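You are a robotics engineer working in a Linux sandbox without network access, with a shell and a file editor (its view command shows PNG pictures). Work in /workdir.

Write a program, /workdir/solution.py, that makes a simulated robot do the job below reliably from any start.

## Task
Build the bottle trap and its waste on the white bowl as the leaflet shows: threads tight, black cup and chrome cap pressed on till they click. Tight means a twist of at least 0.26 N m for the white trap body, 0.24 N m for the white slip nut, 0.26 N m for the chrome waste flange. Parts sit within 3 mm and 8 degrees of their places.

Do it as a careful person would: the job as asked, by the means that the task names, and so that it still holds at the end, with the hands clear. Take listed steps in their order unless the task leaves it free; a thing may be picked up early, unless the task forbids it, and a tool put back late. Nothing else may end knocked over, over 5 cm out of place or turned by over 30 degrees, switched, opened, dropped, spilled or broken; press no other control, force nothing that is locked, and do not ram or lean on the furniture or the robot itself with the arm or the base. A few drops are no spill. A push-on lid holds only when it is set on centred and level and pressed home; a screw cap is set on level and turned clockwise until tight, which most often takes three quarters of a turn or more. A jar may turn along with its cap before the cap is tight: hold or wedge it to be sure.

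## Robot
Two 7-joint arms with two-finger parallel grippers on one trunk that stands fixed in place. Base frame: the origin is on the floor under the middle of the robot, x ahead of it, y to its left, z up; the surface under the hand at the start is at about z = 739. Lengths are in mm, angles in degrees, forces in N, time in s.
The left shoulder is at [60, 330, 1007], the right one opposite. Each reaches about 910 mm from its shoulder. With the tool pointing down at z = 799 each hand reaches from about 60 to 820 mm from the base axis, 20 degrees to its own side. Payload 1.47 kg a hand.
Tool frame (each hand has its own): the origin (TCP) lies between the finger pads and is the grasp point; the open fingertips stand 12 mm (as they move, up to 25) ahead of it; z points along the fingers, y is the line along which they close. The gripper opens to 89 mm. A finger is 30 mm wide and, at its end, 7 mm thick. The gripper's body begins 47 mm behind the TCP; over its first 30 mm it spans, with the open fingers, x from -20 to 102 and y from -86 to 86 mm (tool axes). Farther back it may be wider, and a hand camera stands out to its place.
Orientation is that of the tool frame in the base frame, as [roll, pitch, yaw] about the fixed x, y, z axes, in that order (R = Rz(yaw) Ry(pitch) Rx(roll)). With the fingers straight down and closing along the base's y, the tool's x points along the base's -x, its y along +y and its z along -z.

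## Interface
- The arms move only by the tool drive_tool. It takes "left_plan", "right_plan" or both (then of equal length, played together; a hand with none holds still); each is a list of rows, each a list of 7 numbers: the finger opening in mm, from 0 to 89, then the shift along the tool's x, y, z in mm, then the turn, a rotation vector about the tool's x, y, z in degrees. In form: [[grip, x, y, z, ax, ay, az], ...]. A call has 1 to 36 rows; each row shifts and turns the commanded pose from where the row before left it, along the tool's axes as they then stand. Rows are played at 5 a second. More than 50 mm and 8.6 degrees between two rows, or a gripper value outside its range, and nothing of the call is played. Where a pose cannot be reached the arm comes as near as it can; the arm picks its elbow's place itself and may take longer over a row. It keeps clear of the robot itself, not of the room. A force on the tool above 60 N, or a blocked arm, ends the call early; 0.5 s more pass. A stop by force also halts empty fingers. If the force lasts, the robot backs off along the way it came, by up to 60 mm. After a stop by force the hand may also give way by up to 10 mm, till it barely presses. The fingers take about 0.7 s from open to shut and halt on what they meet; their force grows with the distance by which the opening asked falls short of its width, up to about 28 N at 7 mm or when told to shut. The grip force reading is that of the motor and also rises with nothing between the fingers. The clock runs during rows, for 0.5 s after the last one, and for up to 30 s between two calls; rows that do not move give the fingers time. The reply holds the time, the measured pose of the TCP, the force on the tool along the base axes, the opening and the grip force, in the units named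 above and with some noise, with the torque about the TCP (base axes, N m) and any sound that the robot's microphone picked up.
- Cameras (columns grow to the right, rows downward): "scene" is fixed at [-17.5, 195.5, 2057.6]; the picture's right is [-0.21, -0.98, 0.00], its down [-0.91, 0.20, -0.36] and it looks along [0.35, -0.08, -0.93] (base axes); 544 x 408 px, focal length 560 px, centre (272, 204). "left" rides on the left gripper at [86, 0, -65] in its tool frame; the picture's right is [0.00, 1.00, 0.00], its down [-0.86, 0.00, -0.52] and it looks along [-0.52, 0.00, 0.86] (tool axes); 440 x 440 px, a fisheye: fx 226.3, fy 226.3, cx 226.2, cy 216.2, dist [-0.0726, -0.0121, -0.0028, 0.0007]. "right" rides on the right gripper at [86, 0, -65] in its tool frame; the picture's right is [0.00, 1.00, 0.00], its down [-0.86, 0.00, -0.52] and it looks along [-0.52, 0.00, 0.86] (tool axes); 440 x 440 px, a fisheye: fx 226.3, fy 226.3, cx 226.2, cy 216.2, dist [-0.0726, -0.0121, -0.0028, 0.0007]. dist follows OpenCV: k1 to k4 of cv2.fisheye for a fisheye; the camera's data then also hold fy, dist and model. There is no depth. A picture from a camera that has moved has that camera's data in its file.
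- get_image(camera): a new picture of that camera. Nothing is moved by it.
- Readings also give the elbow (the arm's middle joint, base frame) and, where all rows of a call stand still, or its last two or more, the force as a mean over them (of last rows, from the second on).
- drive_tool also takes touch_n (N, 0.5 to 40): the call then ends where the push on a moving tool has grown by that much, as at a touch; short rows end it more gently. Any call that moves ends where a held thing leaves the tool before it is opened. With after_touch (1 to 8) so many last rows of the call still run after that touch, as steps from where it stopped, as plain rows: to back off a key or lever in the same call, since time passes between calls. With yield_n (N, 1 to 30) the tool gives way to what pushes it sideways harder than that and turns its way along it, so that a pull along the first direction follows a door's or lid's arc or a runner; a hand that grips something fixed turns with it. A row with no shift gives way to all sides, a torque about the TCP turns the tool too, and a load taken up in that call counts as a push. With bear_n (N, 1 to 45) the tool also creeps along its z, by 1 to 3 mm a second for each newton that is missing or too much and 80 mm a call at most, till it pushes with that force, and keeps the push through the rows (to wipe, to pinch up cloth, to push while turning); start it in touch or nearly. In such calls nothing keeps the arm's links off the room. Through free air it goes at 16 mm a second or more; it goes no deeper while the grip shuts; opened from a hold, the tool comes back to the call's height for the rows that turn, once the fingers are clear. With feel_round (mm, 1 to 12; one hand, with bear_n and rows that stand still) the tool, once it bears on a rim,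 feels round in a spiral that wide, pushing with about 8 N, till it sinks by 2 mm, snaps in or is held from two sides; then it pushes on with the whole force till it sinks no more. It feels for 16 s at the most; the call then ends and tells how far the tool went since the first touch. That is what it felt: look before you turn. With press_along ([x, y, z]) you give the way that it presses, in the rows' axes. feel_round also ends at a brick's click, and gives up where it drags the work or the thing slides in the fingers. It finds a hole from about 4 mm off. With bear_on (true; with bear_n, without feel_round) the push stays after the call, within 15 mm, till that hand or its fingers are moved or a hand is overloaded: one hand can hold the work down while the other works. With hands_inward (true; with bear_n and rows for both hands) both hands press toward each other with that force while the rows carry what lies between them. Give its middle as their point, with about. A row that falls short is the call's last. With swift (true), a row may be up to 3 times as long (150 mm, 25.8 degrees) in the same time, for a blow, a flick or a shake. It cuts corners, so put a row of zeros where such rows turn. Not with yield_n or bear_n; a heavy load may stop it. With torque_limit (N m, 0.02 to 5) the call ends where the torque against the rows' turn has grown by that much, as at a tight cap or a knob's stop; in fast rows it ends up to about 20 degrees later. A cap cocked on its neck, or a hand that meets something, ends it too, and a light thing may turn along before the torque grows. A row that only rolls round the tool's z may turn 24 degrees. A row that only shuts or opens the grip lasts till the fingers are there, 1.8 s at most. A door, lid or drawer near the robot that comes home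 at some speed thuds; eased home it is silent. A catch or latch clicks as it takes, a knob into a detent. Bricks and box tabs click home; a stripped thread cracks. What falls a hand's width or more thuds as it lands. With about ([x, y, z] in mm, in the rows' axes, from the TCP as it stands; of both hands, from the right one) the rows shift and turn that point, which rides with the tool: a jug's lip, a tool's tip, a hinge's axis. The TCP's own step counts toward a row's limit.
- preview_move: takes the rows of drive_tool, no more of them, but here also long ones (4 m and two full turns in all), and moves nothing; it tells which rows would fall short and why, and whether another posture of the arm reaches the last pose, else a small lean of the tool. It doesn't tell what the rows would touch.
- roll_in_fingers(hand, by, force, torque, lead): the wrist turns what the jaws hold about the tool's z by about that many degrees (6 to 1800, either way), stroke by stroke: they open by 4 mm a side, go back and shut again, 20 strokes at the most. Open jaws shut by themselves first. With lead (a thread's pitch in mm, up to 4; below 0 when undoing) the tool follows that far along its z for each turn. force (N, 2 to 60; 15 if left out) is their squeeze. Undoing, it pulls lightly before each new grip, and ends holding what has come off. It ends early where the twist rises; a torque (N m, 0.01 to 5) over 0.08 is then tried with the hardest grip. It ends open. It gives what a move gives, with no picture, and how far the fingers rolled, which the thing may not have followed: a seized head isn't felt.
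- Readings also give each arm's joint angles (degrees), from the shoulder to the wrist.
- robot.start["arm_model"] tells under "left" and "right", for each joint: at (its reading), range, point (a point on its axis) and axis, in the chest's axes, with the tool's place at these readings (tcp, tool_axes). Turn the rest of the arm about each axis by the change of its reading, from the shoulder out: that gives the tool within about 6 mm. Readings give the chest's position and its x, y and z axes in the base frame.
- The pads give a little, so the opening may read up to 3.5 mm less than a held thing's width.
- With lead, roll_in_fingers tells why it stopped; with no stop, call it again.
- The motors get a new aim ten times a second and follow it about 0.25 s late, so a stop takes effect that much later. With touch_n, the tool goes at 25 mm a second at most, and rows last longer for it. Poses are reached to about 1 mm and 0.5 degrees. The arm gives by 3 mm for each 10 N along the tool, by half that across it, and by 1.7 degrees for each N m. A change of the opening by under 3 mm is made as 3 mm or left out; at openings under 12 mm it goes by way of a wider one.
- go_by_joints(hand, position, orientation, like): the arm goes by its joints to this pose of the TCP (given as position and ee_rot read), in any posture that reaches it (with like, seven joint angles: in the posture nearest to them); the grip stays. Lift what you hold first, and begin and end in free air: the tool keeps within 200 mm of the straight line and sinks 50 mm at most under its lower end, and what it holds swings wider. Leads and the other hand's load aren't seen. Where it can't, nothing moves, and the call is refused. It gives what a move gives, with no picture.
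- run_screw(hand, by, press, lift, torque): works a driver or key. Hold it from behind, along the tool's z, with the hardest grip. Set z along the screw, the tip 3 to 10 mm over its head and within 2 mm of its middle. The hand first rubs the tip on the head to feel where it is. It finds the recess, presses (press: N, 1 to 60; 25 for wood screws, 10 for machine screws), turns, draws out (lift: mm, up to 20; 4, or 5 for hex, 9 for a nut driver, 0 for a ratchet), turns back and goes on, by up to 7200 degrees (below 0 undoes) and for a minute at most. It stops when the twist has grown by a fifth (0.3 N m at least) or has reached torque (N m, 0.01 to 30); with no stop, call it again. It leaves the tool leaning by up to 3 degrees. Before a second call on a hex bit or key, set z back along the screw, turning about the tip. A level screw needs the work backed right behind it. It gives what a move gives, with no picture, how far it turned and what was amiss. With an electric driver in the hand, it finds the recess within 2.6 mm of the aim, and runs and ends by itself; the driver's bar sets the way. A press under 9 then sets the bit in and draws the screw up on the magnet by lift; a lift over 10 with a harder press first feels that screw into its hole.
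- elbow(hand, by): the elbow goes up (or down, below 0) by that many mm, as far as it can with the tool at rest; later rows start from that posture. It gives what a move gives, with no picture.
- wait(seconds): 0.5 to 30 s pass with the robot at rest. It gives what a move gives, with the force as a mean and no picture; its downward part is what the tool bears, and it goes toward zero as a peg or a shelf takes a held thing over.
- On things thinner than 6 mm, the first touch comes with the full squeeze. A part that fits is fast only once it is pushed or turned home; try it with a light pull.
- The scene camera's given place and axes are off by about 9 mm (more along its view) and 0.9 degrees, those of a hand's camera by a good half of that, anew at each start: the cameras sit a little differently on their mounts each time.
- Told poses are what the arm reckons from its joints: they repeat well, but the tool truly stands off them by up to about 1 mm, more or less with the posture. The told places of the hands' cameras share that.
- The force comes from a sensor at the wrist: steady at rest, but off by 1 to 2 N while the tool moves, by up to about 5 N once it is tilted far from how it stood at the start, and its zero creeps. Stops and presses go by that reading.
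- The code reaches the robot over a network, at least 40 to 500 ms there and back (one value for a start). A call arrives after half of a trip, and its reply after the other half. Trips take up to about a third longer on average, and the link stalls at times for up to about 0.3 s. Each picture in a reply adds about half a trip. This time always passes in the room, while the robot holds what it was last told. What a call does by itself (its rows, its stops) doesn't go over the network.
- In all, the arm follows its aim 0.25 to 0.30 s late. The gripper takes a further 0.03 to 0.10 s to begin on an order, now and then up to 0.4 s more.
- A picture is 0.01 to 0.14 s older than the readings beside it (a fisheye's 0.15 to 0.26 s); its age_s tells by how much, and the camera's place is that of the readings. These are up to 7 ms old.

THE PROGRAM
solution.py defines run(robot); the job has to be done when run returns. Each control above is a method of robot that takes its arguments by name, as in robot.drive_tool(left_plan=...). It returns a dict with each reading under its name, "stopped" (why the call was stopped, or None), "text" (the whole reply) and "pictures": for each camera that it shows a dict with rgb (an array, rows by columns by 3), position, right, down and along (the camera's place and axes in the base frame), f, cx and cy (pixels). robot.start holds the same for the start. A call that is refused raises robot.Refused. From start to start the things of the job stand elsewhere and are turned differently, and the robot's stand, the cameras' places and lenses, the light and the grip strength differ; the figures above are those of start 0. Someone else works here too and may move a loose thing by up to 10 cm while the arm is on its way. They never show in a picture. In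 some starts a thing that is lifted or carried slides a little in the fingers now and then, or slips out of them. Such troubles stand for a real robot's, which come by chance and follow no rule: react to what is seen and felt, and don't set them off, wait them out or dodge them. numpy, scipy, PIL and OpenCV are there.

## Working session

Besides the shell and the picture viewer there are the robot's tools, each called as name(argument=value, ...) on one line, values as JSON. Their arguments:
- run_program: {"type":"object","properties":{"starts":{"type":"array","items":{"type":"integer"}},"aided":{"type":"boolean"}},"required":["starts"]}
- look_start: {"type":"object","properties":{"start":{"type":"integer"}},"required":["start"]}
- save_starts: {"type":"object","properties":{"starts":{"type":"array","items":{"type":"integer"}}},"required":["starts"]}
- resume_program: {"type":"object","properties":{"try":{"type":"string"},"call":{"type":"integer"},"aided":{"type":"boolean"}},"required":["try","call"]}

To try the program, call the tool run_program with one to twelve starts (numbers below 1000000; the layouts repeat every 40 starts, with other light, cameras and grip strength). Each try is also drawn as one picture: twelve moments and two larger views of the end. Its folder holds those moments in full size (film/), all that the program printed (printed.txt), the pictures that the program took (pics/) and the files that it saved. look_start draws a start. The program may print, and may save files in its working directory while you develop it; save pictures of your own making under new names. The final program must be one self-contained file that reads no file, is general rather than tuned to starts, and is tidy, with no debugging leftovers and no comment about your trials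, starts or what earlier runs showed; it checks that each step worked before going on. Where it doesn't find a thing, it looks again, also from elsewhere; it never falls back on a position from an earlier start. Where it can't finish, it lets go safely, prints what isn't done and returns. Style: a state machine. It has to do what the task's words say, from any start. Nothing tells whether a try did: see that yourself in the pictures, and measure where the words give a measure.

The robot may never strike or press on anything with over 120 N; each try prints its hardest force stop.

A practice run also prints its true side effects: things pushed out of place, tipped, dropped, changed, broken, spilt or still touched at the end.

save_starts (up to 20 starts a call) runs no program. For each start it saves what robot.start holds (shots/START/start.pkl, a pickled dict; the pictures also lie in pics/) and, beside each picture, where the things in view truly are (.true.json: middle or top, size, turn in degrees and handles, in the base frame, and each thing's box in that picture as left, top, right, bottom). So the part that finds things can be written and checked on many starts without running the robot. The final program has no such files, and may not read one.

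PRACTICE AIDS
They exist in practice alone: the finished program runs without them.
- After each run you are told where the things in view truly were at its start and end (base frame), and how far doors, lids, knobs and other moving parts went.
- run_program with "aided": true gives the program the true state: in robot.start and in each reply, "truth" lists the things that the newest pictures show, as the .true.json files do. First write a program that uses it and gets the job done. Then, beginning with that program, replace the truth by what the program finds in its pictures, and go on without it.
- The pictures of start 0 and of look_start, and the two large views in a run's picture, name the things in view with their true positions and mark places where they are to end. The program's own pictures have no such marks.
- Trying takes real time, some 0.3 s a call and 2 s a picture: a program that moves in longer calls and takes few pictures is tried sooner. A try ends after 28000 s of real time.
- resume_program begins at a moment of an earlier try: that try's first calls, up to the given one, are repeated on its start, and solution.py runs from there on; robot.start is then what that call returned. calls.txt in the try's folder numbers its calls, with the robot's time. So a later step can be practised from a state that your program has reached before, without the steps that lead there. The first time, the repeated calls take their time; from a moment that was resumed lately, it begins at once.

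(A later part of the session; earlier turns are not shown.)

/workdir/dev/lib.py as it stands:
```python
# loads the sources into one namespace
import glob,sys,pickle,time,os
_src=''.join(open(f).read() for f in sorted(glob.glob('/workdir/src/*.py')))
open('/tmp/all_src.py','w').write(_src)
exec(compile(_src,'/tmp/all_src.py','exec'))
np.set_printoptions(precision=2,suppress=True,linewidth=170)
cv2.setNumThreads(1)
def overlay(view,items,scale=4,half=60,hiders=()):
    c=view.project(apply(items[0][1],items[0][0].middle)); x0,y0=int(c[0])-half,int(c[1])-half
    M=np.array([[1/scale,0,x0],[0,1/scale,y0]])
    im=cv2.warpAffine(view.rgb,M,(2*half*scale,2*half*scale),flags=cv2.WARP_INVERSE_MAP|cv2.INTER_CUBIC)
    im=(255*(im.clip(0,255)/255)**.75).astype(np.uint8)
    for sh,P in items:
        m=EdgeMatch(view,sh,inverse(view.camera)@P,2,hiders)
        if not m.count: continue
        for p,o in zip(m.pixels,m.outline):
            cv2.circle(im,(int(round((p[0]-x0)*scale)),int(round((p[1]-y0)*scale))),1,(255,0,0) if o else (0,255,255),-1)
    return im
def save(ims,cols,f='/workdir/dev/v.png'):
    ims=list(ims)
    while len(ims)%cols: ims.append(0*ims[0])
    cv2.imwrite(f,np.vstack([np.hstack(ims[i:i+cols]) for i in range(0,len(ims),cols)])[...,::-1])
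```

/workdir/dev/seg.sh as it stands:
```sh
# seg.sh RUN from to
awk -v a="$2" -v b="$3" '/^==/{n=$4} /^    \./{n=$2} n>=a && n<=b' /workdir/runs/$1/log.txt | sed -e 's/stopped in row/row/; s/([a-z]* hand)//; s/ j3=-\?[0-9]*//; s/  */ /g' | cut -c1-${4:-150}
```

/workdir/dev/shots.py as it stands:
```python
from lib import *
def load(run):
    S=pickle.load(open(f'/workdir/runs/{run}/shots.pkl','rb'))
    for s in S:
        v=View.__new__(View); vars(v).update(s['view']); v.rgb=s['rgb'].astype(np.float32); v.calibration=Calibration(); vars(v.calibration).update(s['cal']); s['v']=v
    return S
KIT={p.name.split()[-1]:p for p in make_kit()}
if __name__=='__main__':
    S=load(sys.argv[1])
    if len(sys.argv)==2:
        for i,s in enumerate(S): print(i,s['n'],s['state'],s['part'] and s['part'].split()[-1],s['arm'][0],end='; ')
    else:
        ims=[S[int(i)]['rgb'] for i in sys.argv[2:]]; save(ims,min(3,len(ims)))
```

```bash
cd /workdir/dev; python3 shots.py 055_start3029 | sed -n 75,140p | cut -c1-100
```

```text
(no output)
```

```bash
cd /workdir/dev; cat shots.py | head -40; python3 shots.py 055_start3029 | cut -c1-3000 | tail -5; sh seg.sh 055_start3029 633 648 170
```

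```text
from lib import *
def load(run):
    S=pickle.load(open(f'/workdir/runs/{run}/shots.pkl','rb'))
    for s in S:
        v=View.__new__(View); vars(v).update(s['view']); v.rgb=s['rgb'].astype(np.float32); v.calibration=Calibration(); vars(v.calibration).update(s['cal']); s['v']=v
    return S
KIT={p.name.split()[-1]:p for p in make_kit()}
if __name__=='__main__':
    S=load(sys.argv[1])
    if len(sys.argv)==2:
        for i,s in enumerate(S): print(i,s['n'],s['state'],s['part'] and s['part'].split()[-1],s['arm'][0],end='; ')
    else:
        ims=[S[int(i)]['rgb'] for i in sys.argv[2:]]; save(ims,min(3,len(ims)))
0 6 calibrate seal l; 1 9 calibrate seal l; 2 12 calibrate seal l; 3 15 calibrate seal l; 4 18 calibrate seal l; 5 21 calibrate seal l; 6 24 calibrate seal l; 7 27 calibrate seal l; 8 42 calibrate seal r; 9 45 calibrate seal r; 10 48 calibrate seal r; 11 51 calibrate seal r; 12 54 calibrate seal r; 13 57 calibrate seal r; 14 60 calibrate seal r; 15 63 calibrate seal r; 16 78 survey seal r; 17 81 survey seal r; 18 84 survey seal r; 19 87 survey seal r; 20 90 survey seal r; 21 93 survey seal r; 22 98 survey seal l; 23 101 survey seal l; 24 104 survey seal l; 25 107 survey seal l; 26 110 survey seal l; 27 113 survey seal l; 28 118 locate seal r; 29 121 locate seal r; 30 125 grasp seal r; 31 131 grasp seal r; 32 136 set_on seal r; 33 148 check seal r; 34 151 check seal r; 35 156 locate body l; 36 159 locate body l; 37 164 grasp body l; 38 169 grasp body l; 39 175 set_on body l; 40 243 check body l; 41 246 check body l; 42 257 check body l; 43 260 check body l; 44 263 locate pipe l; 45 266 locate pipe l; 46 270 grasp pipe l; 47 275 grasp pipe l; 48 280 set_on pipe l; 49 307 check pipe l; 50 310 check pipe l; 51 314 locate washer l; 52 317 locate washer l; 53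 321 grasp washer l; 54 324 locate washer l; 55 327 locate washer l; 56 332 inspect washer l; 57 335 inspect washer l; 58 340 survey washer l; 59 344 survey washer l; 60 347 survey washer l; 61 350 survey washer l; 62 353 survey washer l; 63 356 survey washer l; 64 361 survey washer r; 65 364 survey washer r; 66 367 survey washer r; 67 370 survey washer r; 68 373 survey washer r; 69 376 survey washer r; 70 381 locate washer l; 71 384 locate washer l; 72 388 grasp washer l; 73 394 grasp washer l; 74 399 set_on washer l; 75 409 check washer l; 76 412 check washer l; 77 417 locate nut l; 78 420 locate nut l; 79 424 grasp nut l; 80 429 grasp nut l; 81 434 set_on nut l; 82 483 check nut l; 83 486 check nut l; 84 496 check nut l; 85 499 check nut l; 86 504 locate cup r; 87 507 locate cup r; 88 511 grasp cup r; 89 516 grasp cup r; 90 521 set_on cup r; 91 538 check cup r; 92 541 check cup r; 93 545 locate gasket r; 94 550 locate gasket r; 95 554 grasp gasket r; 96 560 grasp gasket r; 97 565 set_on gasket r; 98 572 check gasket r; 99 575 check gasket r; 100 579 locate flange r; 101 582 locate flange r; 102 586 grasp flange r; 103 591 grasp flange r; 104 596 set_on flange r; 105 643 check flange l; 106 646 check flange l; 107 651 locate catcher l; 108 654 locate catcher l; 109 658 grasp catcher l; 110 664 grasp catcher l; 111 669 set_on catcher l; 112 735 locate catcher l; 113 738 locate catcher l; 114 744 locate catcher r; 115 747 locate catcher r; 116 751 grasp catcher r; 117 757 grasp catcher r; 118 762 set_on catcher r; 119 769 check catcher r; 120 772 check catcher r; 121 775 inspect catcher r; 122 778 inspect catcher r; 123 783 survey catcher r; 124 786 survey catcher r; 125 789 survey catcher r; 126 792 survey catcher r; 127 795 survey catcher r; 128 798 survey catcher r; 129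 803 survey catcher l; 130
 . 633 1097s l turn<nip 1 [476.8 74.9 993.1] F [1.1 1.8 5.5] Tz 0.38 g 57.1 
 twist 0.39 turned 1124
 . 634 1098s l turn<nip 1 [476.9 75. 993.1] F [1.7 1.5 5.2] Tz 0.42 g 57.1 
 twist 0.43 turned 1126
 . 635 1099s l bear<release 1 [476.8 74.9 993.2] F [2.7 2.2 0.9] Tz 0.44 g 57.1 
 . 636 1100s l set_grip<release 1 [475.8 73.6 993.3] F [1.4 0.4 0.5] Tz 0.01 g 70.0 
 . 637 1101s r set_grip<screw_held 1 [482.7 63.3 940.3] F [ 2.5 -1. 0.8] Tz 0.25 g 70.3 
 . 638 1102s r back_out<go 4 [506. 22. 949.9] F [ 2.9 -0.7 0.7] Tz 0.32 g 70.3 
 . 639 1105s r go<park J [ 359.9 -439.3 1086.4] F [ 0.7 0.4 -0.2] Tz 0.02 g 70.3 dq1
== check flange 639 1105s real 2273
 . 640 1106s l back_out<go 3 [ 476.1 73.6 1032.8] F [1.7 0.6 0.7] Tz 0.00 g 70.0 
 . 641 1109s l go<look_at J [ 476.4 73.5 1032.4] F [1.4 0.2 0.6] Tz 0.00 g 70.0 dq17
 . 644 1113s l go<look_at J [ 475.9 73.6 1031.9] F [1.1 0.5 0.5] Tz 0.00 g 70.0 dq16
 outlet 0.77 yaw 273 
 fit find_on_stack flange 0.84 moved [ 0.1 0.2 -0.7] 
== choose flange 646 1114s real 2282
== locate catcher 646 1114s real 2282
 . 647 1117s l go<look_at 2 [ 476.2 74.2 1092. ] F [1.3 0.2 0.4] Tz -0.01 g 70.0 
 . 648 1118s l go<look_at J [ 444. -109.8 876.4] F [1.1 0.3 0.2] Tz -0.01 g 70.0 dq0
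```

```bash
cd /workdir/dev; python3 shots.py 055_start3029 105 108 109 110 111 118
```

```text
(no output)
```

View /workdir/dev/v.png

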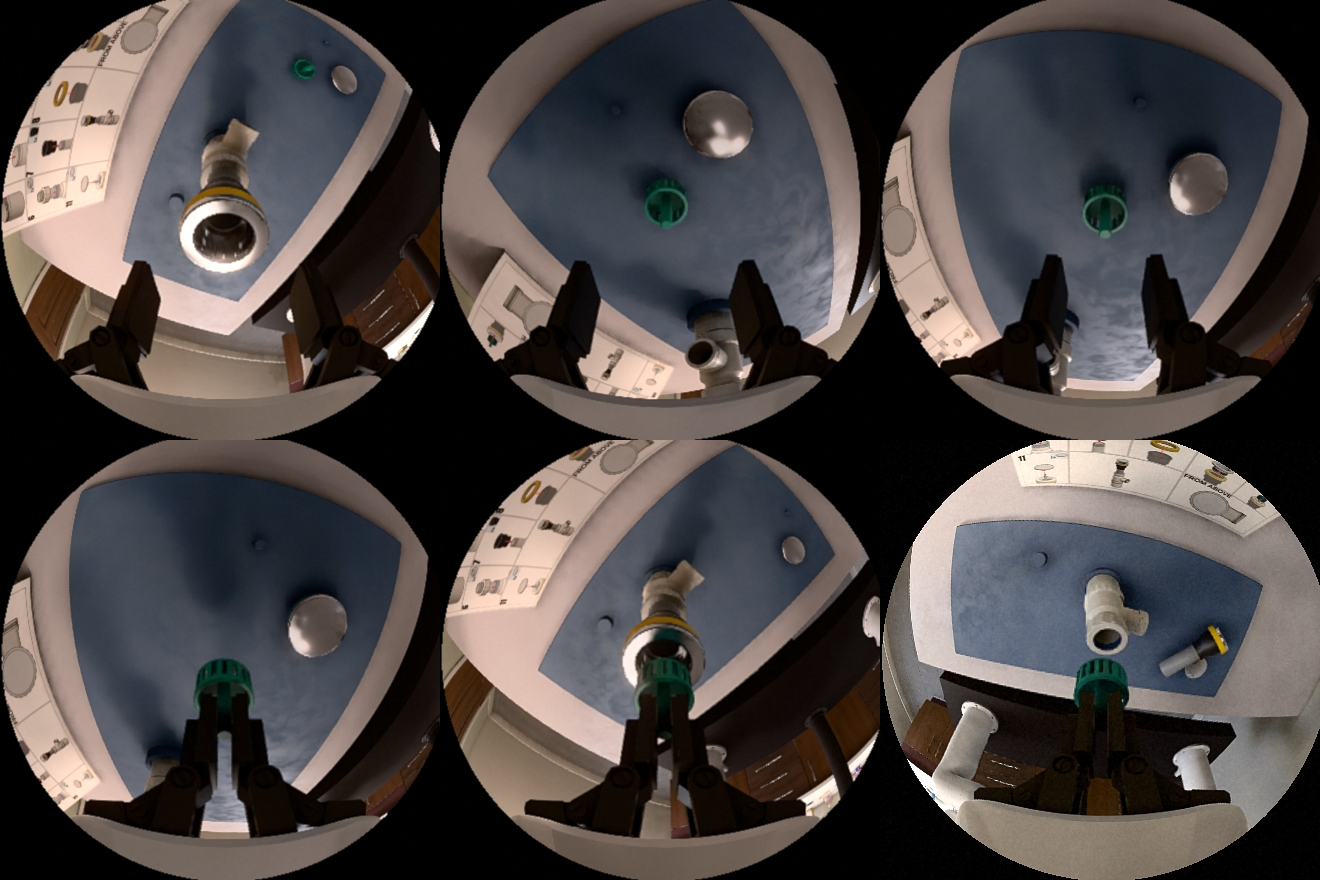

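```bash
cd /workdir/dev; grep -n '^==\|^[A-Z_]*:' ../runs/055_start3032/log.txt | cut -c1-120 | sed -n 22,80p; grep -c "catcher doesn't go on" ../runs/*/log.txt ../runs/*/printed.txt 2>/dev/null | grep -v ':0'
```

```text
317:== choose pipe 319 542s real 1031
318:== locate washer 319 542s real 1031
324:== grasp washer 326 553s real 1040
337:== set_on washer 336 569s real 1057
352:== check washer 348 583s real 1088
358:== choose washer 355 593s real 1100
359:== locate nut 355 593s real 1100
365:== grasp nut 362 606s real 1116
377:== set_on nut 371 622s real 1138
482:SET_ON: the white slip nut doesn't go on
483:== recover nut 471 754s real 1625
485:== set_down nut 472 755s real 1628
492:SET_DOWN: something is under the white slip nut
493:== recover nut 478 765s real 1647
495:== set_down nut 479 766s real 1649
501:== choose nut 484 775s real 1663
502:== locate nut 484 775s real 1663
511:== grasp nut 494 790s real 1676
523:== set_on nut 503 803s real 1691
535:== screw nut 512 823s real 1728
587:== check nut 554 924s real 2080
593:== aim_outlet nut 561 933s real 2089
602:== check nut 567 950s real 2124
608:== choose nut 574 958s real 2132
609:== locate cup 574 958s real 2132
616:== grasp cup 582 970s real 2142
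628:== set_on cup 591 983s real 2155
642:== press cup 602 999s real 2184
653:== check cup 612 1015s real 2211
658:== choose cup 618 1021s real 2218
659:== locate gasket 618 1021s real 2218
665:== grasp gasket 625 1032s real 2227
678:== set_on gasket 635 1049s real 2241
690:== check gasket 644 1061s real 2261
696:== choose gasket 651 1070s real 2271
697:== locate flange 651 1070s real 2271
704:== grasp flange 659 1082s real 2282
716:== set_on flange 668 1094s real 2299
728:== screw flange 677 1109s real 2325
786:== check flange 721 1205s real 2793
792:== aim_outlet flange 728 1214s real 2801
807:== check flange 739 1242s real 2881
813:== aim_outlet flange 746 1251s real 2888
828:== check flange 757 1281s real 2963
834:== aim_outlet flange 764 1290s real 2969
849:== check flange 775 1319s real 3040
855:== aim_outlet flange 782 1328s real 3048
870:== check flange 793 1358s real 3125
876:== aim_outlet flange 800 1367s real 3132
891:== check flange 811 1396s real 3202
897:== aim_outlet flange 818 1405s real 3209
912:== check flange 829 1434s real 3271
918:== aim_outlet flange 836 1444s real 3278
933:== check flange 847 1474s real 3342
939:== aim_outlet flange 854 1483s real 3349
954:== check flange 865 1514s real 3423
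960:== aim_outlet flange 872 1522s real 3430
975:== check flange 883 1552s real 3495
981:== aim_outlet flange 890 1560s real 3502
../runs/055_start3029/log.txt:2
../runs/055_start3029/printed.txt:1
```

```bash
cd /workdir/dev; sh seg.sh 055_start3032 371 400 150 | head -42; sh seg.sh 055_start3032 466 512 150 | grep -v 'go<look' | head -60; grep -n 'outlet 0' ../runs/055_start3032/log.txt | head -30 | tr '\n' ';'
```

```text
== set_on nut 371 622s real 1138
 . 372 624s r go<approach 3 [ 230.4 -132.3 899.1] F [ 0.6 0.4 -0.1] Tz 0.02 g 49.6 
 . 373 626s r go<approach J [ 457.9 -26.7 1002.5] F [ 0.6 0.6 -0.6] Tz 0.11 g 49.6 dq1
 . 374 627s r go<approach 2 [456.8 -27. 982.8] F [0.8 0.5 0. ] Tz 0.09 g 49.6 
 fit see_load nut 0.77 moved [ 0. 0. -0.5] 
 fit see_load nut 0.88 moved [-2.3 1.2 -1.6] 
 fit see_load nut 0.89 moved [-2.3 1.2 -1.6] 
 support 0.80 [ 0. -0.3 -0.1] 
 . 377 629s r set_on<run 1 [460.1 -28.4 983.6] F [ 0.6 0.5 -0.3] Tz 0.09 g 49.6 
 fit see_load nut 0.86 moved [-0.1 -0. 0.2] 
 fit see_load nut 0.86 moved [-0.2 -0.1 0.2] 
 fit see_load nut 0.86 moved [-0.2 -0.1 0.2] 
 support 0.80 [-0. -0.2 -0. ] 
 . 380 632s r set_on<run 3 [460.4 -28.7 971.7] F [ 0.5 0.6 -0.5] Tz 0.08 g 49.6 
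 . 381 635s r lower<set_on 34 [459.8 -28.6 946. ] F [0.4 0.5 0.7] Tz 0.09 g 49.6 row 14 : TOUCH
 . 382 637s r lower<set_on 23 [460.7 -29.2 946.1] F [0.2 0.7 0.4] Tz 0.08 g 49.1 row 4 : TOUCH
 . 383 638s r lower<set_on 2 [460.3 -29.4 948.2] F [ 0.2 0.4 -0.1] Tz 0.06 g 49.1 
 . 384 640s r lower<set_on 24 [460.3 -29. 946.3] F [0.5 0.2 0.5] Tz 0.08 g 49.1 row 4 : TOUCH
 . 385 641s r lower<set_on 2 [459.9 -28.2 948.3] F [0.6 0.4 0.3] Tz 0.08 g 49.1 
 . 386 642s r lower<set_on 24 [460. -28.3 945.6] F [0.4 0.5 0.6] Tz 0.11 g 49.1 row 5 : TOUCH
 . 387 643s r lower<set_on 2 [459.8 -28.6 947.2] F [0.6 0.5 0. ] Tz 0.10 g 49.1 
 . 388 645s r lower<set_on 23 [459.9 -28.3 945.9] F [0.3 0.3 0.8] Tz 0.09 g 49.1 row 4 : TOUCH
 . 389 646s r lower<set_on 2 [459. -29.5 948.1] F [0.5 0.7 0.6] Tz 0.11 g 49.1 
 . 390 648s r lower<set_on 24 [459.1 -29.1 946. ] F [0.9 1.1 0.9] Tz 0.14 g 49.1 row 4 : TOUCH
 . 391 648s r lower<set_on 2 [459.8 -31. 947.4] F [0.6 0.9 0.3] Tz 0.12 g 49.1 
 . 392 650s r lower<set_on 24 [459.7 -30.5 946.2] F [0.7 0.9 0.6] Tz 0.10 g 49.1 row 5 : TOUCH
 . 393 651s r lower<set_on 2 [461.9 -29.8 948.2] F [ 0.5 0.5 -0.2] Tz 0.08 g 49.1 
 . 394 653s r lower<set_on 24 [462.2 -29.7 946.5] F [0.6 0.3 0.5] Tz 0.10 g 49.1 row 4 : TOUCH
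 . 395 654s r lower<set_on 2 [461.2 -27.8 948.5] F [0.4 0.6 0.2] Tz 0.09 g 49.1 
 . 396 655s r lower<set_on 24 [461.1 -28. 946.5] F [0.2 0.2 1. ] Tz 0.07 g 49.1 row 4 : TOUCH
 . 397 656s r lower<set_on 2 [460.4 -27.2 948.4] F [0.3 0.3 0.1] Tz 0.06 g 49.1 
 . 398 658s r lower<set_on 24 [460.8 -26.9 945.9] F [0.1 0.3 1.1] Tz 0.08 g 49.1 row 5 : TOUCH
 . 399 659s r lower<set_on 2 [459. -28.1 947.7] F [0.5 0.6 0.3] Tz 0.09 g 49.1 
 . 400 661s r lower<set_on 24 [459.1 -27.6 944.8] F [0.4 0.5 0.9] Tz 0.11 g 49.1 row 5 : TOUCH
 . 466 747s r lower<set_on 2 [459.8 -30.4 946.5] F [0.6 0.7 0.2] Tz 0.08 g 49.1 
 . 467 749s r lower<set_on 23 [460. -29.5 945.3] F [0.5 0.6 0.5] Tz 0.06 g 49.1 row 4 : TOUCH
 . 468 750s r lower<set_on 2 [460.6 -29.4 947.3] F [0.7 0.6 0. ] Tz 0.10 g 49.1 
 . 469 751s r lower<set_on 23 [461.6 -29. 945.5] F [0.4 0.6 0.6] Tz 0.09 g 49.1 row 4 : TOUCH
 . 470 752s r lower<set_on 2 [462.1 -27.9 947.1] F [0.7 0.7 0. ] Tz 0.11 g 49.1 
 . 471 754s r lower<set_on 23 [461.8 -27.7 945.8] F [0.3 0.4 0.8] Tz 0.09 g 49.1 row 4 : TOUCH
SET_ON: the white slip nut doesn't go on
== recover nut 471 754s real 1625
 . 472 755s r back_out<recover 3 [461.8 -28.3 983.7] F [0.6 0.5 0.1] Tz 0.08 g 49.1 
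== set_down nut 472 755s real 1628
 . 473 756s r go<approach 1 [ 461.7 -27.9 1002.4] F [ 0.5 0.6 -0.4] Tz 0.08 g 49.1 
 . 474 758s r go<approach J [468.8 180.6 901.3] F [ 0.6 0.9 -0.2] Tz 0.11 g 49.1 dq1
 . 475 760s r go<approach 5 [469.5 180.7 822.4] F [0.6 0.3 0.3] Tz 0.07 g 49.1 
 . 476 761s r set_down<run 2 [472.3 178. 796. ] F [ 0.4 0.4 -0.2] Tz 0.07 g 49.1 
 . 477 764s r set_down<run 12 [472.2 179.1 779.7] F [0.3 0.4 0.2] Tz 0.09 g 49.1 row 10 : TOUCH
 . 478 765s r set_down<run 5 [472.3 179. 779.4] F [ 0.7 0.4 -0.1] Tz 0.08 g 49.1 row 3 : TOUCH
SET_DOWN: something is under the white slip nut
== recover nut 478 765s real 1647
 . 479 766s r back_out<recover 4 [471.6 178.5 821.7] F [ 0.4 0.7 -0.2] Tz 0.09 g 49.1 
== set_down nut 479 766s real 1649
 . 480 767s r go<approach 1 [467.8 179.9 835.1] F [ 0.6 0.7 -0.3] Tz 0.11 g 49.1 
 . 481 768s r set_down<run 2 [471.7 177.9 809.5] F [ 0.4 0.4 -0.2] Tz 0.07 g 49.1 
 . 482 772s r set_down<run 18 [471.5 177.6 778.9] F [0.5 0.5 0. ] Tz 0.09 g 49.1 row 17 : TOUCH
 . 483 774s r set_grip<let_go 1 [471.5 177.6 779.1] F [0.6 0.3 0. ] Tz 0.08 g 64.4 
 . 484 775s r back_out<let_go 4 [471.8 178. 821.9] F [ 0.5 0.4 -0.4] Tz 0.08 g 64.4 
== choose nut 484 775s real 1663
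== locate nut 484 775s real 1663
 . 485 777s r go<park 3 [471.9 178. 902.2] F [0.4 0.6 0. ] Tz 0.08 g 64.4 
 . 486 779s r go<park J [ 550.6 -171. 1053.5] F [ 0.4 0.2 -0.6] Tz 0.04 g 64.4 dq1
 . 487 781s r go<park J [ 361. -439.6 1087.1] F [ 0.2 0.6 -0.6] Tz 0.00 g 64.4 dq1
 refine nut 0.85 
 fit is_at nut 0.84 moved [ 0.1 -0.1 -0. ] 
== grasp nut 494 790s real 1676
 . 495 792s l set_grip<go 1 [458.5 184.8 847.3] F [0.2 0.1 0.4] Tz 0.01 g 63.6 
 . 496 794s l go<approach J [456.4 186.9 818.2] F [0.2 0.3 0.3] Tz 0.01 g 63.6 dq2
 fit is_at nut 0.86 moved [-0.6 0.2 0. ] 
 refine nut 0.83 
 . 499 798s l reach_in<grasp 10 [457.5 186.5 770.7] F [0. 0. 0.3] Tz 0.00 g 63.6 
 . 500 800s l set_grip<grasp 1 [457.7 186.5 771.1] F [0. 0.5 2.5] Tz 0.00 g 49.6 
 . 501 801s l back_out<grasp 4 [456.8 186.3 818.5] F [0.2 0.4 0.2] Tz 0.00 g 49.6 
 fit see_load nut 0.86 moved [-0.3 -0.1 -0. ] 
 fit see_load nut 0.88 moved [-0.5 -0. -0.2] 
 fit see_load nut 0.88 moved [-0.5 -0. -0.2] 
 load left lean 0 State.SET_ON
== set_on nut 503 803s real 1691
 . 504 805s l go<approach 3 [457.2 186.2 898.7] F [0. 0. 0.2] Tz 0.00 g 49.6 
 . 505 807s l go<approach J [447.4 -20.7 999.7] F [-0.1 0.4 0.3] Tz 0.00 g 49.6 dq3
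 . 506 809s l go<approach 2 [447.8 -21.5 979.6] F [ 0.5 -0.1 0.2] Tz 0.01 g 49.6 
 fit see_load nut 0.81 moved [ 0.1 0.1 -0. ] 
 fit see_load nut 0.82 moved [ 0.1 0.3 -0.2] 
 fit see_load nut 0.82 moved [ 0.1 0.3 -0.2] 
 support 0.80 [0.6 0.3 0. ] 
 . 509 812s l set_on<run 2 [448.6 -21.6 968.6] F [0.1 0.2 0.4] Tz 0.00 g 49.6 
 . 510 819s l lower<set_on 34 [448.6 -22. 896.9] F [-0.1 0.5 0.6] Tz 0.01 g 49.6 row 34 : TOUCH
 . 511 821s l set_grip<let_go 1 [448.6 -22. 896.9] F [-0.2 0.3 0.4] Tz 0.01 g 63.6 
 . 512 823s l back_out<let_go 6 [448.3 -21.9 980.1] F [ 0.2 -0.1 0.2] Tz 0.01 g 63.6 
== screw nut 512 823s real 1728
246:   outlet 0.78 yaw 304 ;262:   outlet 0.80 yaw 45 ;315:   outlet 0.72 yaw 45 ;356:   outlet 0.77 yaw 45 ;591:   outlet 0.78 yaw 46 ;606:   outlet 0.83 yaw 269 ;656:   outlet 0.73 yaw 268 ;694:   outlet 0.73 yaw 268 ;790:   outlet 0.75 yaw 265 ;811:   outlet 0.76 yaw 265 ;832:   outlet 0.74 yaw 264 ;853:   outlet 0.75 yaw 264 ;874:   outlet 0.77 yaw 264 ;895:   outlet 0.75 yaw 263 ;916:   outlet 0.79 yaw 262 ;937:   outlet 0.77 yaw 262 ;958:   outlet 0.70 yaw 261 ;979:   outlet 0.70 yaw 260 ;1000:   outlet 0.69 yaw 260 ;1021:   outlet 0.71 yaw 260 ;1042:   outlet 0.72 yaw 258 ;1063:   outlet 0.76 yaw 258 ;1071:   outlet 0.74 yaw 258 ;1106:   outlet 0.71 yaw 257 ;1114:   outlet 0.69 yaw 257 ;1147:   outlet 0.79 yaw 255 ;1155:   outlet 0.75 yaw 256 ;1196:   outlet 0.76 yaw 256 ;1204:   outlet 0.78 yaw 255 ;1243:   outlet 0.77 yaw 254 ;
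```

```bash
cd /workdir/dev; sh seg.sh 055_start3032 540 574 150 | grep -v 'go<look' | head -40;  sh seg.sh 055_start3032 706 760 150 | grep -v 'go<look' | head -60
```

```text
 . 540 898s r set_grip<bear 1 [447.9 -21.2 892. ] F [ 0.5 0.4 -0.4] Tz 0.01 g 50.0 
 . 541 900s r bear<turn 2 [448.2 -21.1 891.9] F [-0.6 0.8 5.2] Tz -0.01 g 50.0 
 . 542 906s r turn<run_on 25 [447.5 -21. 890.6] F [-1.6 0.4 6.4] Tz 0.04 g 50.0 
 . 543 911s r turn<run_on 36 [447.7 -21.2 890.2] F [ 0.7 0.2 -0.2] Tz -0.20 g 50.0 row 23 : the torque grew by the amount asked
 . 544 912s r bear<turn 1 [447.6 -21.2 890.1] F [1.2 0.3 2.7] Tz -0.18 g 50.0 
 . 545 913s r turn<nip 1 [447.5 -20.8 890.1] F [-0.4 -0.4 4.6] Tz 0.29 g 50.0 
 twist 0.28 turned 1115
 . 546 914s r turn<nip 1 [447.3 -20.9 890.1] F [0.8 0.8 2.9] Tz 0.34 g 50.0 
 twist 0.33 turned 1116
 . 547 915s r turn<nip 1 [447.7 -20.5 889.9] F [-0.9 0.2 4.6] Tz 0.40 g 50.0 
 twist 0.39 turned 1118
 . 548 916s r turn<nip 1 [447.5 -20.1 889.9] F [-0.8 -0.5 4.9] Tz 0.46 g 50.0 
 twist 0.45 turned 1119
 . 549 917s r bear<release 1 [447.5 -20.4 890. ] F [-0.5 1.1 0.2] Tz 0.44 g 50.0 
 . 550 918s r set_grip<release 1 [448. -21.4 890.1] F [ 0.7 0.2 -0.6] Tz 0.02 g 62.0 
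 . 551 919s l set_grip<screw_held 1 [489.4 20.8 835.4] F [-0.3 -0.4 -0.1] Tz 0.03 g 56.0 
 . 552 920s l back_out<go 4 [513.2 44.3 869.4] F [-0.2 -0.4 -0.1] Tz 0.02 g 56.0 
 . 553 921s l go<park 1 [513. 44.6 889.1] F [-0.1 0.1 -0.1] Tz 0.05 g 56.0 
 . 554 924s l go<park J [ 359.7 440. 1086.4] F [-0.1 0.3 0.5] Tz -0.01 g 56.0 dq1
== check nut 554 924s real 2080
 . 555 926s r back_out<go 7 [447.9 -21. 984.5] F [ 0.8 0.6 -0.7] Tz 0.01 g 62.0 
 outlet 0.78 yaw 46 
 fit find_on_stack nut 0.75 moved [-0.8 0.8 -0.7] 
== aim_outlet nut 561 933s real 2089
 . 562 938s r go<approach J [447.9 -21.7 984.3] F [ 0.6 0.3 -0.5] Tz 0.00 g 62.0 dq5
 wrench right 0 -285.4653964035448 2.5346035964552414
 . 563 942s r reach_in<descend 19 [448.3 -21.4 889.9] F [ 0.7 0.5 -0.4] Tz 0.01 g 62.0 
 twist 0.01 turned 1119
 . 564 944s r set_grip<bear 1 [448.1 -21.6 889.5] F [ 0.2 0.5 -0.4] Tz 0.01 g 49.1 
 . 565 948s r turn<aim_outlet 18 [447.8 -21.6 889.5] F [ 0.2 0.9 -0.4] Tz 0.02 g 49.1 
 . 566 949s r bear<release 1 [447.8 -21.4 889.6] F [ 0.2 0.5 -0.5] Tz 0.01 g 49.1 
 . 567 950s r set_grip<release 1 [447.8 -21.4 889.6] F [ 0.5 0.1 -0.4] Tz 0.01 g 62.4 
== check nut 567 950s real 2124
 . 568 952s r back_out<go 7 [448.2 -21.7 984.5] F [ 0.7 0.3 -0.4] Tz 0.00 g 62.4 
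 outlet 0.83 yaw 269 
 fit find_on_stack nut 0.80 moved [-0.3 -0.3 -0.9] 
== choose nut 574 958s real 2132
== locate cup 574 958s real 2132
 . 706 1188s r turn<run_on 36 [447.5 -22.3 990.2] F [0.7 0.3 0.9] Tz -0.07 g 57.3 row 27 : the torque grew by the amount asked
 . 707 1189s r bear<turn 1 [447.6 -22. 990.2] F [ 0.1 -0.3 3.8] Tz -0.08 g 57.3 
 . 708 1190s r turn<nip 1 [447.4 -21.8 990.2] F [0.6 0. 3.3] Tz 0.22 g 57.3 
 twist 0.23 turned 1128
 . 709 1191s r turn<nip 1 [447.5 -21.7 990.2] F [ 0.6 -0.4 3.4] Tz 0.27 g 57.3 
 twist 0.28 turned 1129
 . 710 1192s r turn<nip 1 [447.3 -21.8 989.9] F [ 0.3 -0.2 3.4] Tz 0.12 g 57.5 
 twist 0.13 turned 1131
 . 711 1193s r turn<nip 1 [447. -21.6 990.7] F [-0.3 0.6 3.3] Tz 0.11 g 57.5 
 twist 0.12 turned 1132
 . 712 1194s r turn<nip 1 [447.1 -21.7 990.6] F [-0.2 0.7 3.8] Tz 0.20 g 57.5 
 twist 0.21 turned 1135
 . 713 1195s r turn<nip 1 [447.1 -21.7 990.6] F [-0.7 0.3 3.3] Tz 0.30 g 57.5 
 twist 0.31 turned 1137
 . 714 1196s r turn<nip 1 [447.1 -21.6 990.6] F [-0.3 0.3 3.8] Tz 0.39 g 57.5 
 twist 0.40 turned 1138
 . 715 1196s r turn<nip 1 [447. -21.6 990.6] F [-0.3 0.2 3.9] Tz 0.48 g 57.5 
 twist 0.49 turned 1140
 . 716 1197s r bear<release 1 [446.8 -21.8 991.1] F [-0.3 1.2 1.6] Tz 0.48 g 57.5 
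 . 717 1198s r set_grip<release 1 [447.2 -21.9 990.8] F [ 0.9 0.4 -0.2] Tz -0.01 g 70.0 
 . 718 1200s l set_grip<screw_held 1 [456.6 -12.8 938.2] F [ 0. -0.3 -0.3] Tz 0.00 g 70.4 
 . 719 1201s l back_out<go 4 [489.7 20.3 947.9] F [ 0.4 -0.3 -0.1] Tz -0.05 g 70.4 
 . 720 1202s l go<park 1 [503.8 33.9 952.7] F [ 0.3 -0.5 -0.4] Tz -0.04 g 70.4 
 . 721 1205s l go<park J [ 359.8 440.1 1087. ] F [ 0.4 0.2 -0.4] Tz 0.01 g 70.4 dq1
== check flange 721 1205s real 2793
 . 722 1206s r back_out<go 3 [ 447.3 -22.2 1031.2] F [ 0.8 0.7 -0.1] Tz -0.01 g 70.0 
 outlet 0.75 yaw 265 
 fit find_on_stack flange 0.78 moved [ 0.1 -0.3 -1.2] 
== aim_outlet flange 728 1214s real 2801
 . 729 1218s r go<approach J [ 447.8 -22.1 1030.3] F [ 1. 0.5 -0.1] Tz -0.01 g 70.0 dq4
 wrench right 0 -285.4830232837917 2.5169767162082906
 . 730 1221s r reach_in<descend 8 [447.8 -22.4 990.8] F [ 0.7 0.3 -0.2] Tz 0.00 g 70.0 
 twist 0.00 turned 1140
 . 731 1222s r set_grip<bear 1 [447.8 -22.4 991. ] F [0.7 0.3 0.2] Tz 0.00 g 57.3 
 . 732 1230s r turn<aim_outlet 36 [447.9 -22.2 991. ] F [0.4 0.3 0.1] Tz -0.01 g 57.3 
 . 733 1231s r bear<release 1 [448. -22.3 991. ] F [0.5 0.5 0. ] Tz -0.01 g 57.3 
 . 734 1232s r set_grip<release 1 [448. -22.1 991.1] F [ 0.8 0.4 -0.2] Tz -0.01 g 70.4 
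 . 735 1236s r roll<go_round 13 [447.8 -22.6 991.1] F [1. 0.3 0. ] Tz -0.01 g 70.4 
 twist -0.01 turned 1428
 . 736 1237s r set_grip<bear 1 [447.7 -22.6 991.2] F [ 0.8 0.5 -0.2] Tz -0.01 g 57.5 
 . 737 1240s r turn<aim_outlet 9 [447.5 -22.4 991.2] F [ 0.7 0.5 -0.1] Tz -0.01 g 57.5 
 . 738 1241s r bear<release 1 [447.5 -22.4 991.2] F [ 0.8 0.8 -0.2] Tz -0.01 g 57.5 
 . 739 1242s r set_grip<release 1 [447.5 -22.4 991.2] F [ 0.6 0.7 -0.2] Tz 0.00 g 69.6 
== check flange 739 1242s real 2881
 . 740 1243s r back_out<go 3 [ 447.5 -22.3 1031.1] F [ 1. 0.2 -0.1] Tz 0.00 g 69.6 
 outlet 0.76 yaw 265 
 fit find_on_stack flange 0.79 moved [ 0.2 -0.7 -0.6] 
== aim_outlet flange 746 1251s real 2888
 . 747 1258s r go<approach J [ 447.5 -22.2 1030.4] F [0.9 0.3 0. ] Tz -0.01 g 70.0 dq15
 wrench right 0 -285.4830232837917 2.5169767162082906
 . 748 1260s r reach_in<descend 8 [447.5 -22.2 990.5] F [ 0.6 0.3 -0.1] Tz -0.02 g 69.6 
 twist -0.02 turned 1495
 . 749 1262s r set_grip<bear 1 [447.4 -22.3 990.7] F [ 0.9 0.2 -0.2] Tz -0.02 g 57.5 
 . 750 1270s r turn<aim_outlet 36 [447.4 -21.8 990.7] F [ 0.9 0.1 -0.2] Tz 0.00 g 57.5 
 . 751 1270s r bear<release 1 [447.4 -21.8 990.7] F [ 0.7 0.2 -0.2] Tz -0.01 g 57.5 
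 . 752 1272s r set_grip<release 1 [447.4 -21.8 990.7] F [ 0.7 0.3 -0.2] Tz -0.01 g 70.0 
 . 753 1275s r roll<go_round 13 [447.5 -21.9 991. ] F [ 0.7 0.3 -0.2] Tz 0.00 g 70.0 
 twist 0.02 turned 1783
 . 754 1277s r set_grip<bear 1 [447.4 -21.5 991.3] F [0.8 0.2 2.4] Tz -0.01 g 58.0 
 . 755 1279s r turn<aim_outlet 9 [447.6 -22.4 991.1] F [ 1.1 -0.1 1.9] Tz -0.03 g 58.0 
```

```bash
cd /workdir/runs; grep -c '== aim_outlet flange' */log.txt | grep -v ':0'; for r in $(grep -l '== aim_outlet flange' */log.txt | grep -v 3032 | head -8); do echo $r; awk '/== check gasket/{f=1} /== locate catcher/{f=0} f' $r | grep 'outlet 0\|== aim\|TRUE\|true' | cut -c1-200 | head -12; done; ls 055_start3032
```

```text
024_start1/log.txt:1
024_start22/log.txt:1
024_start36/log.txt:1
039_start1022/log.txt:1
055_start3032/log.txt:21
024_start1/log.txt
   fit find_on_stack gasket 0.72 moved [ 0.  -0.  -0.6] true [535.0, 87.0, 969.0] z216 yaw-141 t0 err [ 0.2  0.3 -0.7] t0.1 yaw-0
   refine flange 0.81 true [387.0, -44.0, 762.0] z-1 yaw-13 t0 err [-0.  -0.4  0.9] t0.0 yaw0
   fit is_at flange 0.80 moved [-0.1  0.1 -0. ] true [387.0, -44.0, 762.0] z-1 yaw-13 t0 err [-0.2 -0.3  0.9] t0.0 yaw0
   fit is_at flange 0.83 moved [-0.4  0.  -0. ] true [387.0, -44.0, 762.0] z-1 yaw-13 t0 err [-0.4 -0.4  0.9] t0.0 yaw0
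   refine flange 0.81 true [387.0, -44.0, 762.0] z-1 yaw-13 t0 err [-0.1 -0.4  0.9] t0.0 yaw0
   fit see_load flange 0.82 moved [-0.1  0.1  0.2] true [387.0, -44.0, 810.0] z47 yaw-13 t0 err [-0.3  0.2  1. ] t0.1 yaw0
   fit see_load flange 0.88 moved [ 0.1 -0.7  1.1] true [387.0, -44.0, 810.0] z47 yaw-13 t0 err [-0.1 -0.7  2. ] t0.2 yaw0
   fit see_load flange 0.76 moved [-0.9  2.8 -6.2] true [387.0, -44.0, 810.0] z47 yaw-13 t0 err [-1.3  3.8 -5.4] t3.4 yaw0
   fit see_load flange 0.82 moved [ 0.3 -0.1  0.1] true [535.0, 88.0, 1007.0] z243 yaw32 t0 err [ 0.2 -0.7  0.3] t0.3 yaw45
   fit see_load flange 0.86 moved [ 1.2 -0.5  1. ] true [535.0, 88.0, 1007.0] z243 yaw32 t0 err [ 1.  -1.   1.2] t0.5 yaw45
   fit see_load flange 0.85 moved [ 1.2 -0.5  1. ] true [535.0, 88.0, 1007.0] z243 yaw32 t0 err [ 1.  -1.   1.2] t0.5 yaw45
   support 0.89 [ 0.3 -0.1 -0. ] true [535.0, 87.0, 969.0] z216 yaw-141 t0 err [ 0.4  0.2 -0.1] t0.0 yaw-0
024_start22/log.txt
   fit find_on_stack gasket 0.89 moved [-0.1 -0.4 -0.5] true [494.0, -78.0, 980.0] z216 yaw-75 t0 err [0.1 0.7 0.1] t1.1 yaw-0
   refine flange 0.79 true [375.0, -199.0, 774.0] z-1 yaw-85 t0 err [-0.2  0.6  0.6] t0.0 yaw0
   fit is_at flange 0.79 moved [-0.3  0.2 -0. ] true [375.0, -199.0, 774.0] z-1 yaw-85 t0 err [-0.5  0.8  0.6] t0.0 yaw0
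   fit is_at flange 0.81 moved [-0.1  0.2 -0. ] true [375.0, -199.0, 774.0] z-1 yaw-85 t0 err [-0.4  0.8  0.6] t0.0 yaw0
   refine flange 0.80 true [375.0, -199.0, 774.0] z-1 yaw-85 t0 err [-0.3  0.7  0.6] t0.0 yaw0
   fit see_load flange 0.80 moved [-0.2  0.2  0.1] true [374.0, -199.0, 822.0] z47 yaw-85 t0 err [0.4 0.6 0.4] t0.1 yaw0
   fit see_load flange 0.83 moved [-0.3  0.2  0.1] true [374.0, -199.0, 822.0] z47 yaw-85 t0 err [0.3 0.6 0.4] t0.6 yaw0
   fit see_load flange 0.78 moved [-3.7  0.9 -2. ] true [374.0, -199.0, 822.0] z47 yaw-85 t0 err [-2.5  1.  -1.7] t2.5 yaw0
   fit see_load flange 0.78 moved [0.1 0.1 0.2] true [494.0, -78.0, 1019.0] z243 yaw-44 t0 err [-0.1  0.6  0.3] t0.4 yaw45
   fit see_load flange 0.83 moved [1.2 0.7 1.4] true [494.0, -78.0, 1019.0] z243 yaw-44 t0 err [0.8 1.1 1.4] t1.0 yaw45
   fit see_load flange 0.83 moved [1.2 0.7 1.4] true [494.0, -78.0, 1019.0] z243 yaw-44 t0 err [0.8 1.1 1.4] t1.0 yaw45
   support 0.88 [0.1 0.  0. ] true [494.0, -78.0, 980.0] z216 yaw-75 t0 err [0.2 0.7 0.6] t0.0 yaw0
024_start36/log.txt
   fit find_on_stack gasket 0.79 moved [ 0.3 -0.2 -0.2] true [578.0, -2.0, 971.0] z216 yaw-12 t0 err [-0.   0.4  0.4] t0.3 yaw0
   refine flange 0.68 true [438.0, -123.0, 765.0] z-1 yaw-49 t0 err [-0.2 -0.7 -0.1] t2.4 yaw0
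   fit is_at flange 0.68 moved [-0.  -0.2 -0. ] true [438.0, -123.0, 765.0] z-1 yaw-49 t0 err [-0.3 -0.9 -0.1] t2.4 yaw0
   fit is_at flange 0.67 moved [-0.2 -0.4 -0. ] true [438.0, -123.0, 765.0] z-1 yaw-49 t0 err [-0.4 -1.1 -0.1] t2.4 yaw0
   refine flange 0.67 true [438.0, -123.0, 765.0] z-1 yaw-49 t0 err [-0.6 -1.   0.6] t0.0 yaw0
   fit see_load flange 0.70 moved [ 0.9 -0.6 -0.3] true [435.0, -123.0, 812.0] z46 yaw-49 t0 err [ 1.  -1.1 -0.2] t0.5 yaw0
   fit see_load flange 0.68 moved [-2.3  1.2 -4.7] true [435.0, -123.0, 812.0] z46 yaw-49 t0 err [-2.   0.6 -4.7] t0.4 yaw0
   fit see_load flange 0.68 moved [-2.3  1.2 -4.6] true [435.0, -123.0, 812.0] z46 yaw-49 t0 err [-1.9  0.6 -4.6] t0.5 yaw0
   fit see_load flange 0.62 moved [-0.2  0.1 -0.2] true [578.0, -2.0, 1009.0] z243 yaw-49 t0 err [ 0.6 -0.4 -0.2] t1.7 yaw0
   fit see_load flange 0.72 moved [-1.7  1.1 -2.8] true [578.0, -2.0, 1009.0] z243 yaw-49 t0 err [-0.8  0.5 -2.9] t1.4 yaw0
   fit see_load flange 0.72 moved [-1.7  1.1 -2.8] true [578.0, -2.0, 1009.0] z243 yaw-49 t0 err [-0.8  0.5 -2.9] t1.4 yaw0
   support 0.75 [ 0.3 -0.1 -0. ] true [578.0, -2.0, 971.0] z216 yaw-12 t0 err [0.3 0.3 0.6] t0.0 yaw0
039_start1022/log.txt
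   fit find_on_stack gasket 0.87 moved [-0.5  0.  -0.4] true [494.0, -80.0, 980.0] z217 yaw-72 t0 err [ 0.3  0.9 -0.4] t1.3 yaw0
   refine flange 0.73 true [375.0, -201.0, 774.0] z-0 yaw-85 t0 err [0.9 0.6 0. ] t0.0 yaw0
   fit is_at flange 0.70 moved [-0.2 -0.4 -0. ] true [375.0, -201.0, 774.0] z-0 yaw-85 t0 err [0.7 0.2 0. ] t0.0 yaw0
   fit is_at flange 0.72 moved [ 0.1  0.3 -0. ] true [375.0, -201.0, 774.0] z-0 yaw-85 t0 err [1.  0.9 0. ] t0.0 yaw0
   refine flange 0.73 true [375.0, -201.0, 774.0] z-0 yaw-85 t0 err [1.  0.8 0. ] t0.0 yaw0
   fit see_load flange 0.77 moved [-0.2 -0.1  0.1] true [375.0, -202.0, 822.0] z48 yaw-85 t0 err [ 0.7  1.1 -0.2] t0.1 yaw0
   fit see_load flange 0.73 moved [-2.  -1.9 -1.1] true [375.0, -202.0, 822.0] z48 yaw-85 t0 err [-0.7 -0.3 -1.4] t2.2 yaw0
   fit see_load flange 0.62 moved [ -7.6  -7.7 -12.8] true [375.0, -202.0, 822.0] z48 yaw-85 t0 err [ -6.9  -6.6 -13.1] t1.0 yaw0
   fit see_load flange 0.75 moved [0.7 0.2 0. ] true [494.0, -80.0, 1018.0] z244 yaw-100 t1 err [0.9 1.  0.5] t0.6 yaw-15
   fit see_load flange 0.80 moved [1.5 0.6 0.8] true [494.0, -80.0, 1018.0] z244 yaw-100 t1 err [1.6 1.2 1.3] t1.2 yaw-15
   fit see_load flange 0.80 moved [1.5 0.6 0.8] true [494.0, -80.0, 1018.0] z244 yaw-100 t1 err [1.6 1.2 1.3] t1.3 yaw-15
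   support 0.89 [ 0.2 -0.1 -0. ] true [494.0, -80.0, 980.0] z217 yaw-72 t0 err [ 0.3  0.9 -0. ] t0.0 yaw0
calls.txt
film
film.png
log.txt
pics
printed.txt
shots.pkl
snaps.pkl
solution.py
```

```bash
cd /workdir/runs; for r in 04[5-9]_*/log.txt 05*/log.txt; do awk -v r=$r '/^==/{st=$2; p=$3} /outlet 0/{ if(st=="check") y[p]=$4 } END{ if (y["cap"]!="") print r, y["nut"], y["cup"]-y["nut"], y["gasket"]-y["nut"], y["flange"]-y["nut"], y["catcher"]-y["nut"], y["cap"]-y["nut"]}' $r; done | awk '{printf "%s:%s,%s,%s,%s,%s  ", substr($1,1,length($1)-8),$3,$4,$5,$6,$7}'
```

```text
048_start2000:1,0,-1,0,0  048_start2001:0,-1,0,-1,-1  048_start2002:0,0,0,1,1  048_start2003:1,-1,0,1,-2  048_start2004:-1,-1,-1,-3,-4  048_start2005:0,0,2,2,1  048_start2006:0,-1,-1,0,0  048_start2008:-1,0,0,-1,-1  048_start2009:0,1,0,1,0  048_start2013:0,0,0,-1,-1  048_start2015:0,0,0,0,1  048_start2018:0,0,1,0,-1  051_start2024:0,0,0,1,2  051_start2032:-1,1,1,0,-1  051_start2034:-1,0,-1,0,-1  051_start2037:0,1,0,1,0  055_start3024:0,-1,-3,-1,-2  055_start3025:0,0,0,1,-1  055_start3026:0,0,-1,-1,-2  055_start3027:1,1,-3,-2,-2  055_start3028:0,-1,0,0,0  055_start3030:-1,-1,-1,-1,-2  055_start3031:-1,0,0,-1,0  055_start3033:0,0,1,-1,-2  055_start3034:1,0,-2,0,0  055_start3035:0,-2,-2,-2,-1  
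```

```bash
cd /workdir/runs; for r in 024_start1 024_start22 024_start36 039_start1022; do echo $r; awk '/== check gasket/{f=1} /== locate catcher/{f=0} f' $r/log.txt | grep 'outlet\|find_on_stack\|turn<aim' | cut -c1-170 | head -12; done; awk '/== screw flange/{f=1} f' 055_start3032/log.txt | grep 'twist\|outlet 0' | sed -n 14,50p | tr '\n' ';'
```

```text
024_start1
   fit find_on_stack gasket 0.72 moved [ 0.  -0.  -0.6] true [535.0, 87.0, 969.0] z216 yaw-141 t0 err [ 0.2  0.3 -0.7] t0.1 yaw-0
== aim_outlet flange 652 1255s real 3718
   outlet 0.76 yaw 271 true [536.0, 74.0, 832.0] z43 yaw-90 t0 bowl yaw-170 t0 body yaw-90
   fit find_on_stack flange 0.87 moved [ 0.4 -0.1 -0.9] true [536.0, 87.0, 964.0] z201 yaw-14 t0 err [-0.2  0.1  0.3] t0.2 yaw-89
024_start22
   fit find_on_stack gasket 0.89 moved [-0.1 -0.4 -0.5] true [494.0, -78.0, 980.0] z216 yaw-75 t0 err [0.1 0.7 0.1] t1.1 yaw-0
== aim_outlet flange 676 1109s real 2934
   outlet 0.86 yaw 275 true [495.0, -92.0, 844.0] z43 yaw-85 t0 bowl yaw109 t0 body yaw-85
   fit find_on_stack flange 0.82 moved [-0.5 -0.  -0.2] true [493.0, -78.0, 976.0] z201 yaw-85 t0 err [0.7 0.6 0.7] t0.2 yaw-85
024_start36
   fit find_on_stack gasket 0.79 moved [ 0.3 -0.2 -0.2] true [578.0, -2.0, 971.0] z216 yaw-12 t0 err [-0.   0.4  0.4] t0.3 yaw0
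== aim_outlet flange 661 1334s real 3494
   outlet 0.82 yaw 272 true [579.0, -15.0, 835.0] z43 yaw-87 t0 bowl yaw-146 t0 body yaw-87
   fit find_on_stack flange 0.85 moved [-1.2  0.2 -0.5] true [577.0, -2.0, 967.0] z201 yaw-92 t0 err [0.3 0.2 0.4] t0.9 yaw-88
039_start1022
   fit find_on_stack gasket 0.87 moved [-0.5  0.  -0.4] true [494.0, -80.0, 980.0] z217 yaw-72 t0 err [ 0.3  0.9 -0.4] t1.3 yaw0
   outlet 0.61 yaw 281 true [495.0, -93.0, 844.0] z44 yaw-85 t0 bowl yaw-167 t0 body yaw-85
   fit find_on_stack flange 0.77 moved [ 1.3  0.6 -0.9] true [494.0, -79.0, 976.0] z202 yaw-144 t0 err [ 1.3  0.4 -0.6] t1.1 yaw-79
== aim_outlet flange 605 1193s real 2864
    . 609 1203s r turn<aim_outlet 1 [ 493.7  -79.3 1008.8] F [-0.2 -0.5  0.2] Tz 0.02 g 58.1  j3=6
   outlet 0.78 yaw 276 true [495.0, -93.0, 844.0] z44 yaw-85 t0 bowl yaw-167 t0 body yaw-85
   fit find_on_stack flange 0.78 moved [ 1.1  0.  -1. ] true [494.0, -79.0, 976.0] z202 yaw-150 t0 err [ 1.1 -0.1 -0.7] t1.1 yaw-84
   twist 0.00 turned 1140;   twist -0.01 turned 1428;   outlet 0.76 yaw 265 ;   twist -0.02 turned 1495;   twist 0.02 turned 1783;   outlet 0.74 yaw 264 ;   twist -0.01 turned 1850;   twist -0.00 turned 2138;   outlet 0.75 yaw 264 ;   twist -0.00 turned 2204;   twist -0.01 turned 2492;   outlet 0.77 yaw 264 ;   twist -0.01 turned 2558;   twist -0.01 turned 2846;   outlet 0.75 yaw 263 ;   twist -0.01 turned 2912;   twist 0.01 turned 3200;   outlet 0.79 yaw 262 ;   twist -0.01 turned 3265;   twist -0.01 turned 3553;   outlet 0.77 yaw 262 ;   twist 0.00 turned 3618;   twist -0.02 turned 3906;   outlet 0.70 yaw 261 ;   twist -0.01 turned 3970;   twist -0.01 turned 4258;   outlet 0.70 yaw 260 ;   twist -0.01 turned 4322;   twist -0.00 turned 4610;   outlet 0.69 yaw 260 ;   twist 0.01 turned 4673;   twist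 -0.03 turned 4961;   outlet 0.71 yaw 260 ;   twist -0.01 turned 5024;   twist -0.02 turned 5312;   outlet 0.72 yaw 258 ;   twist -0.01 turned 5374;
```

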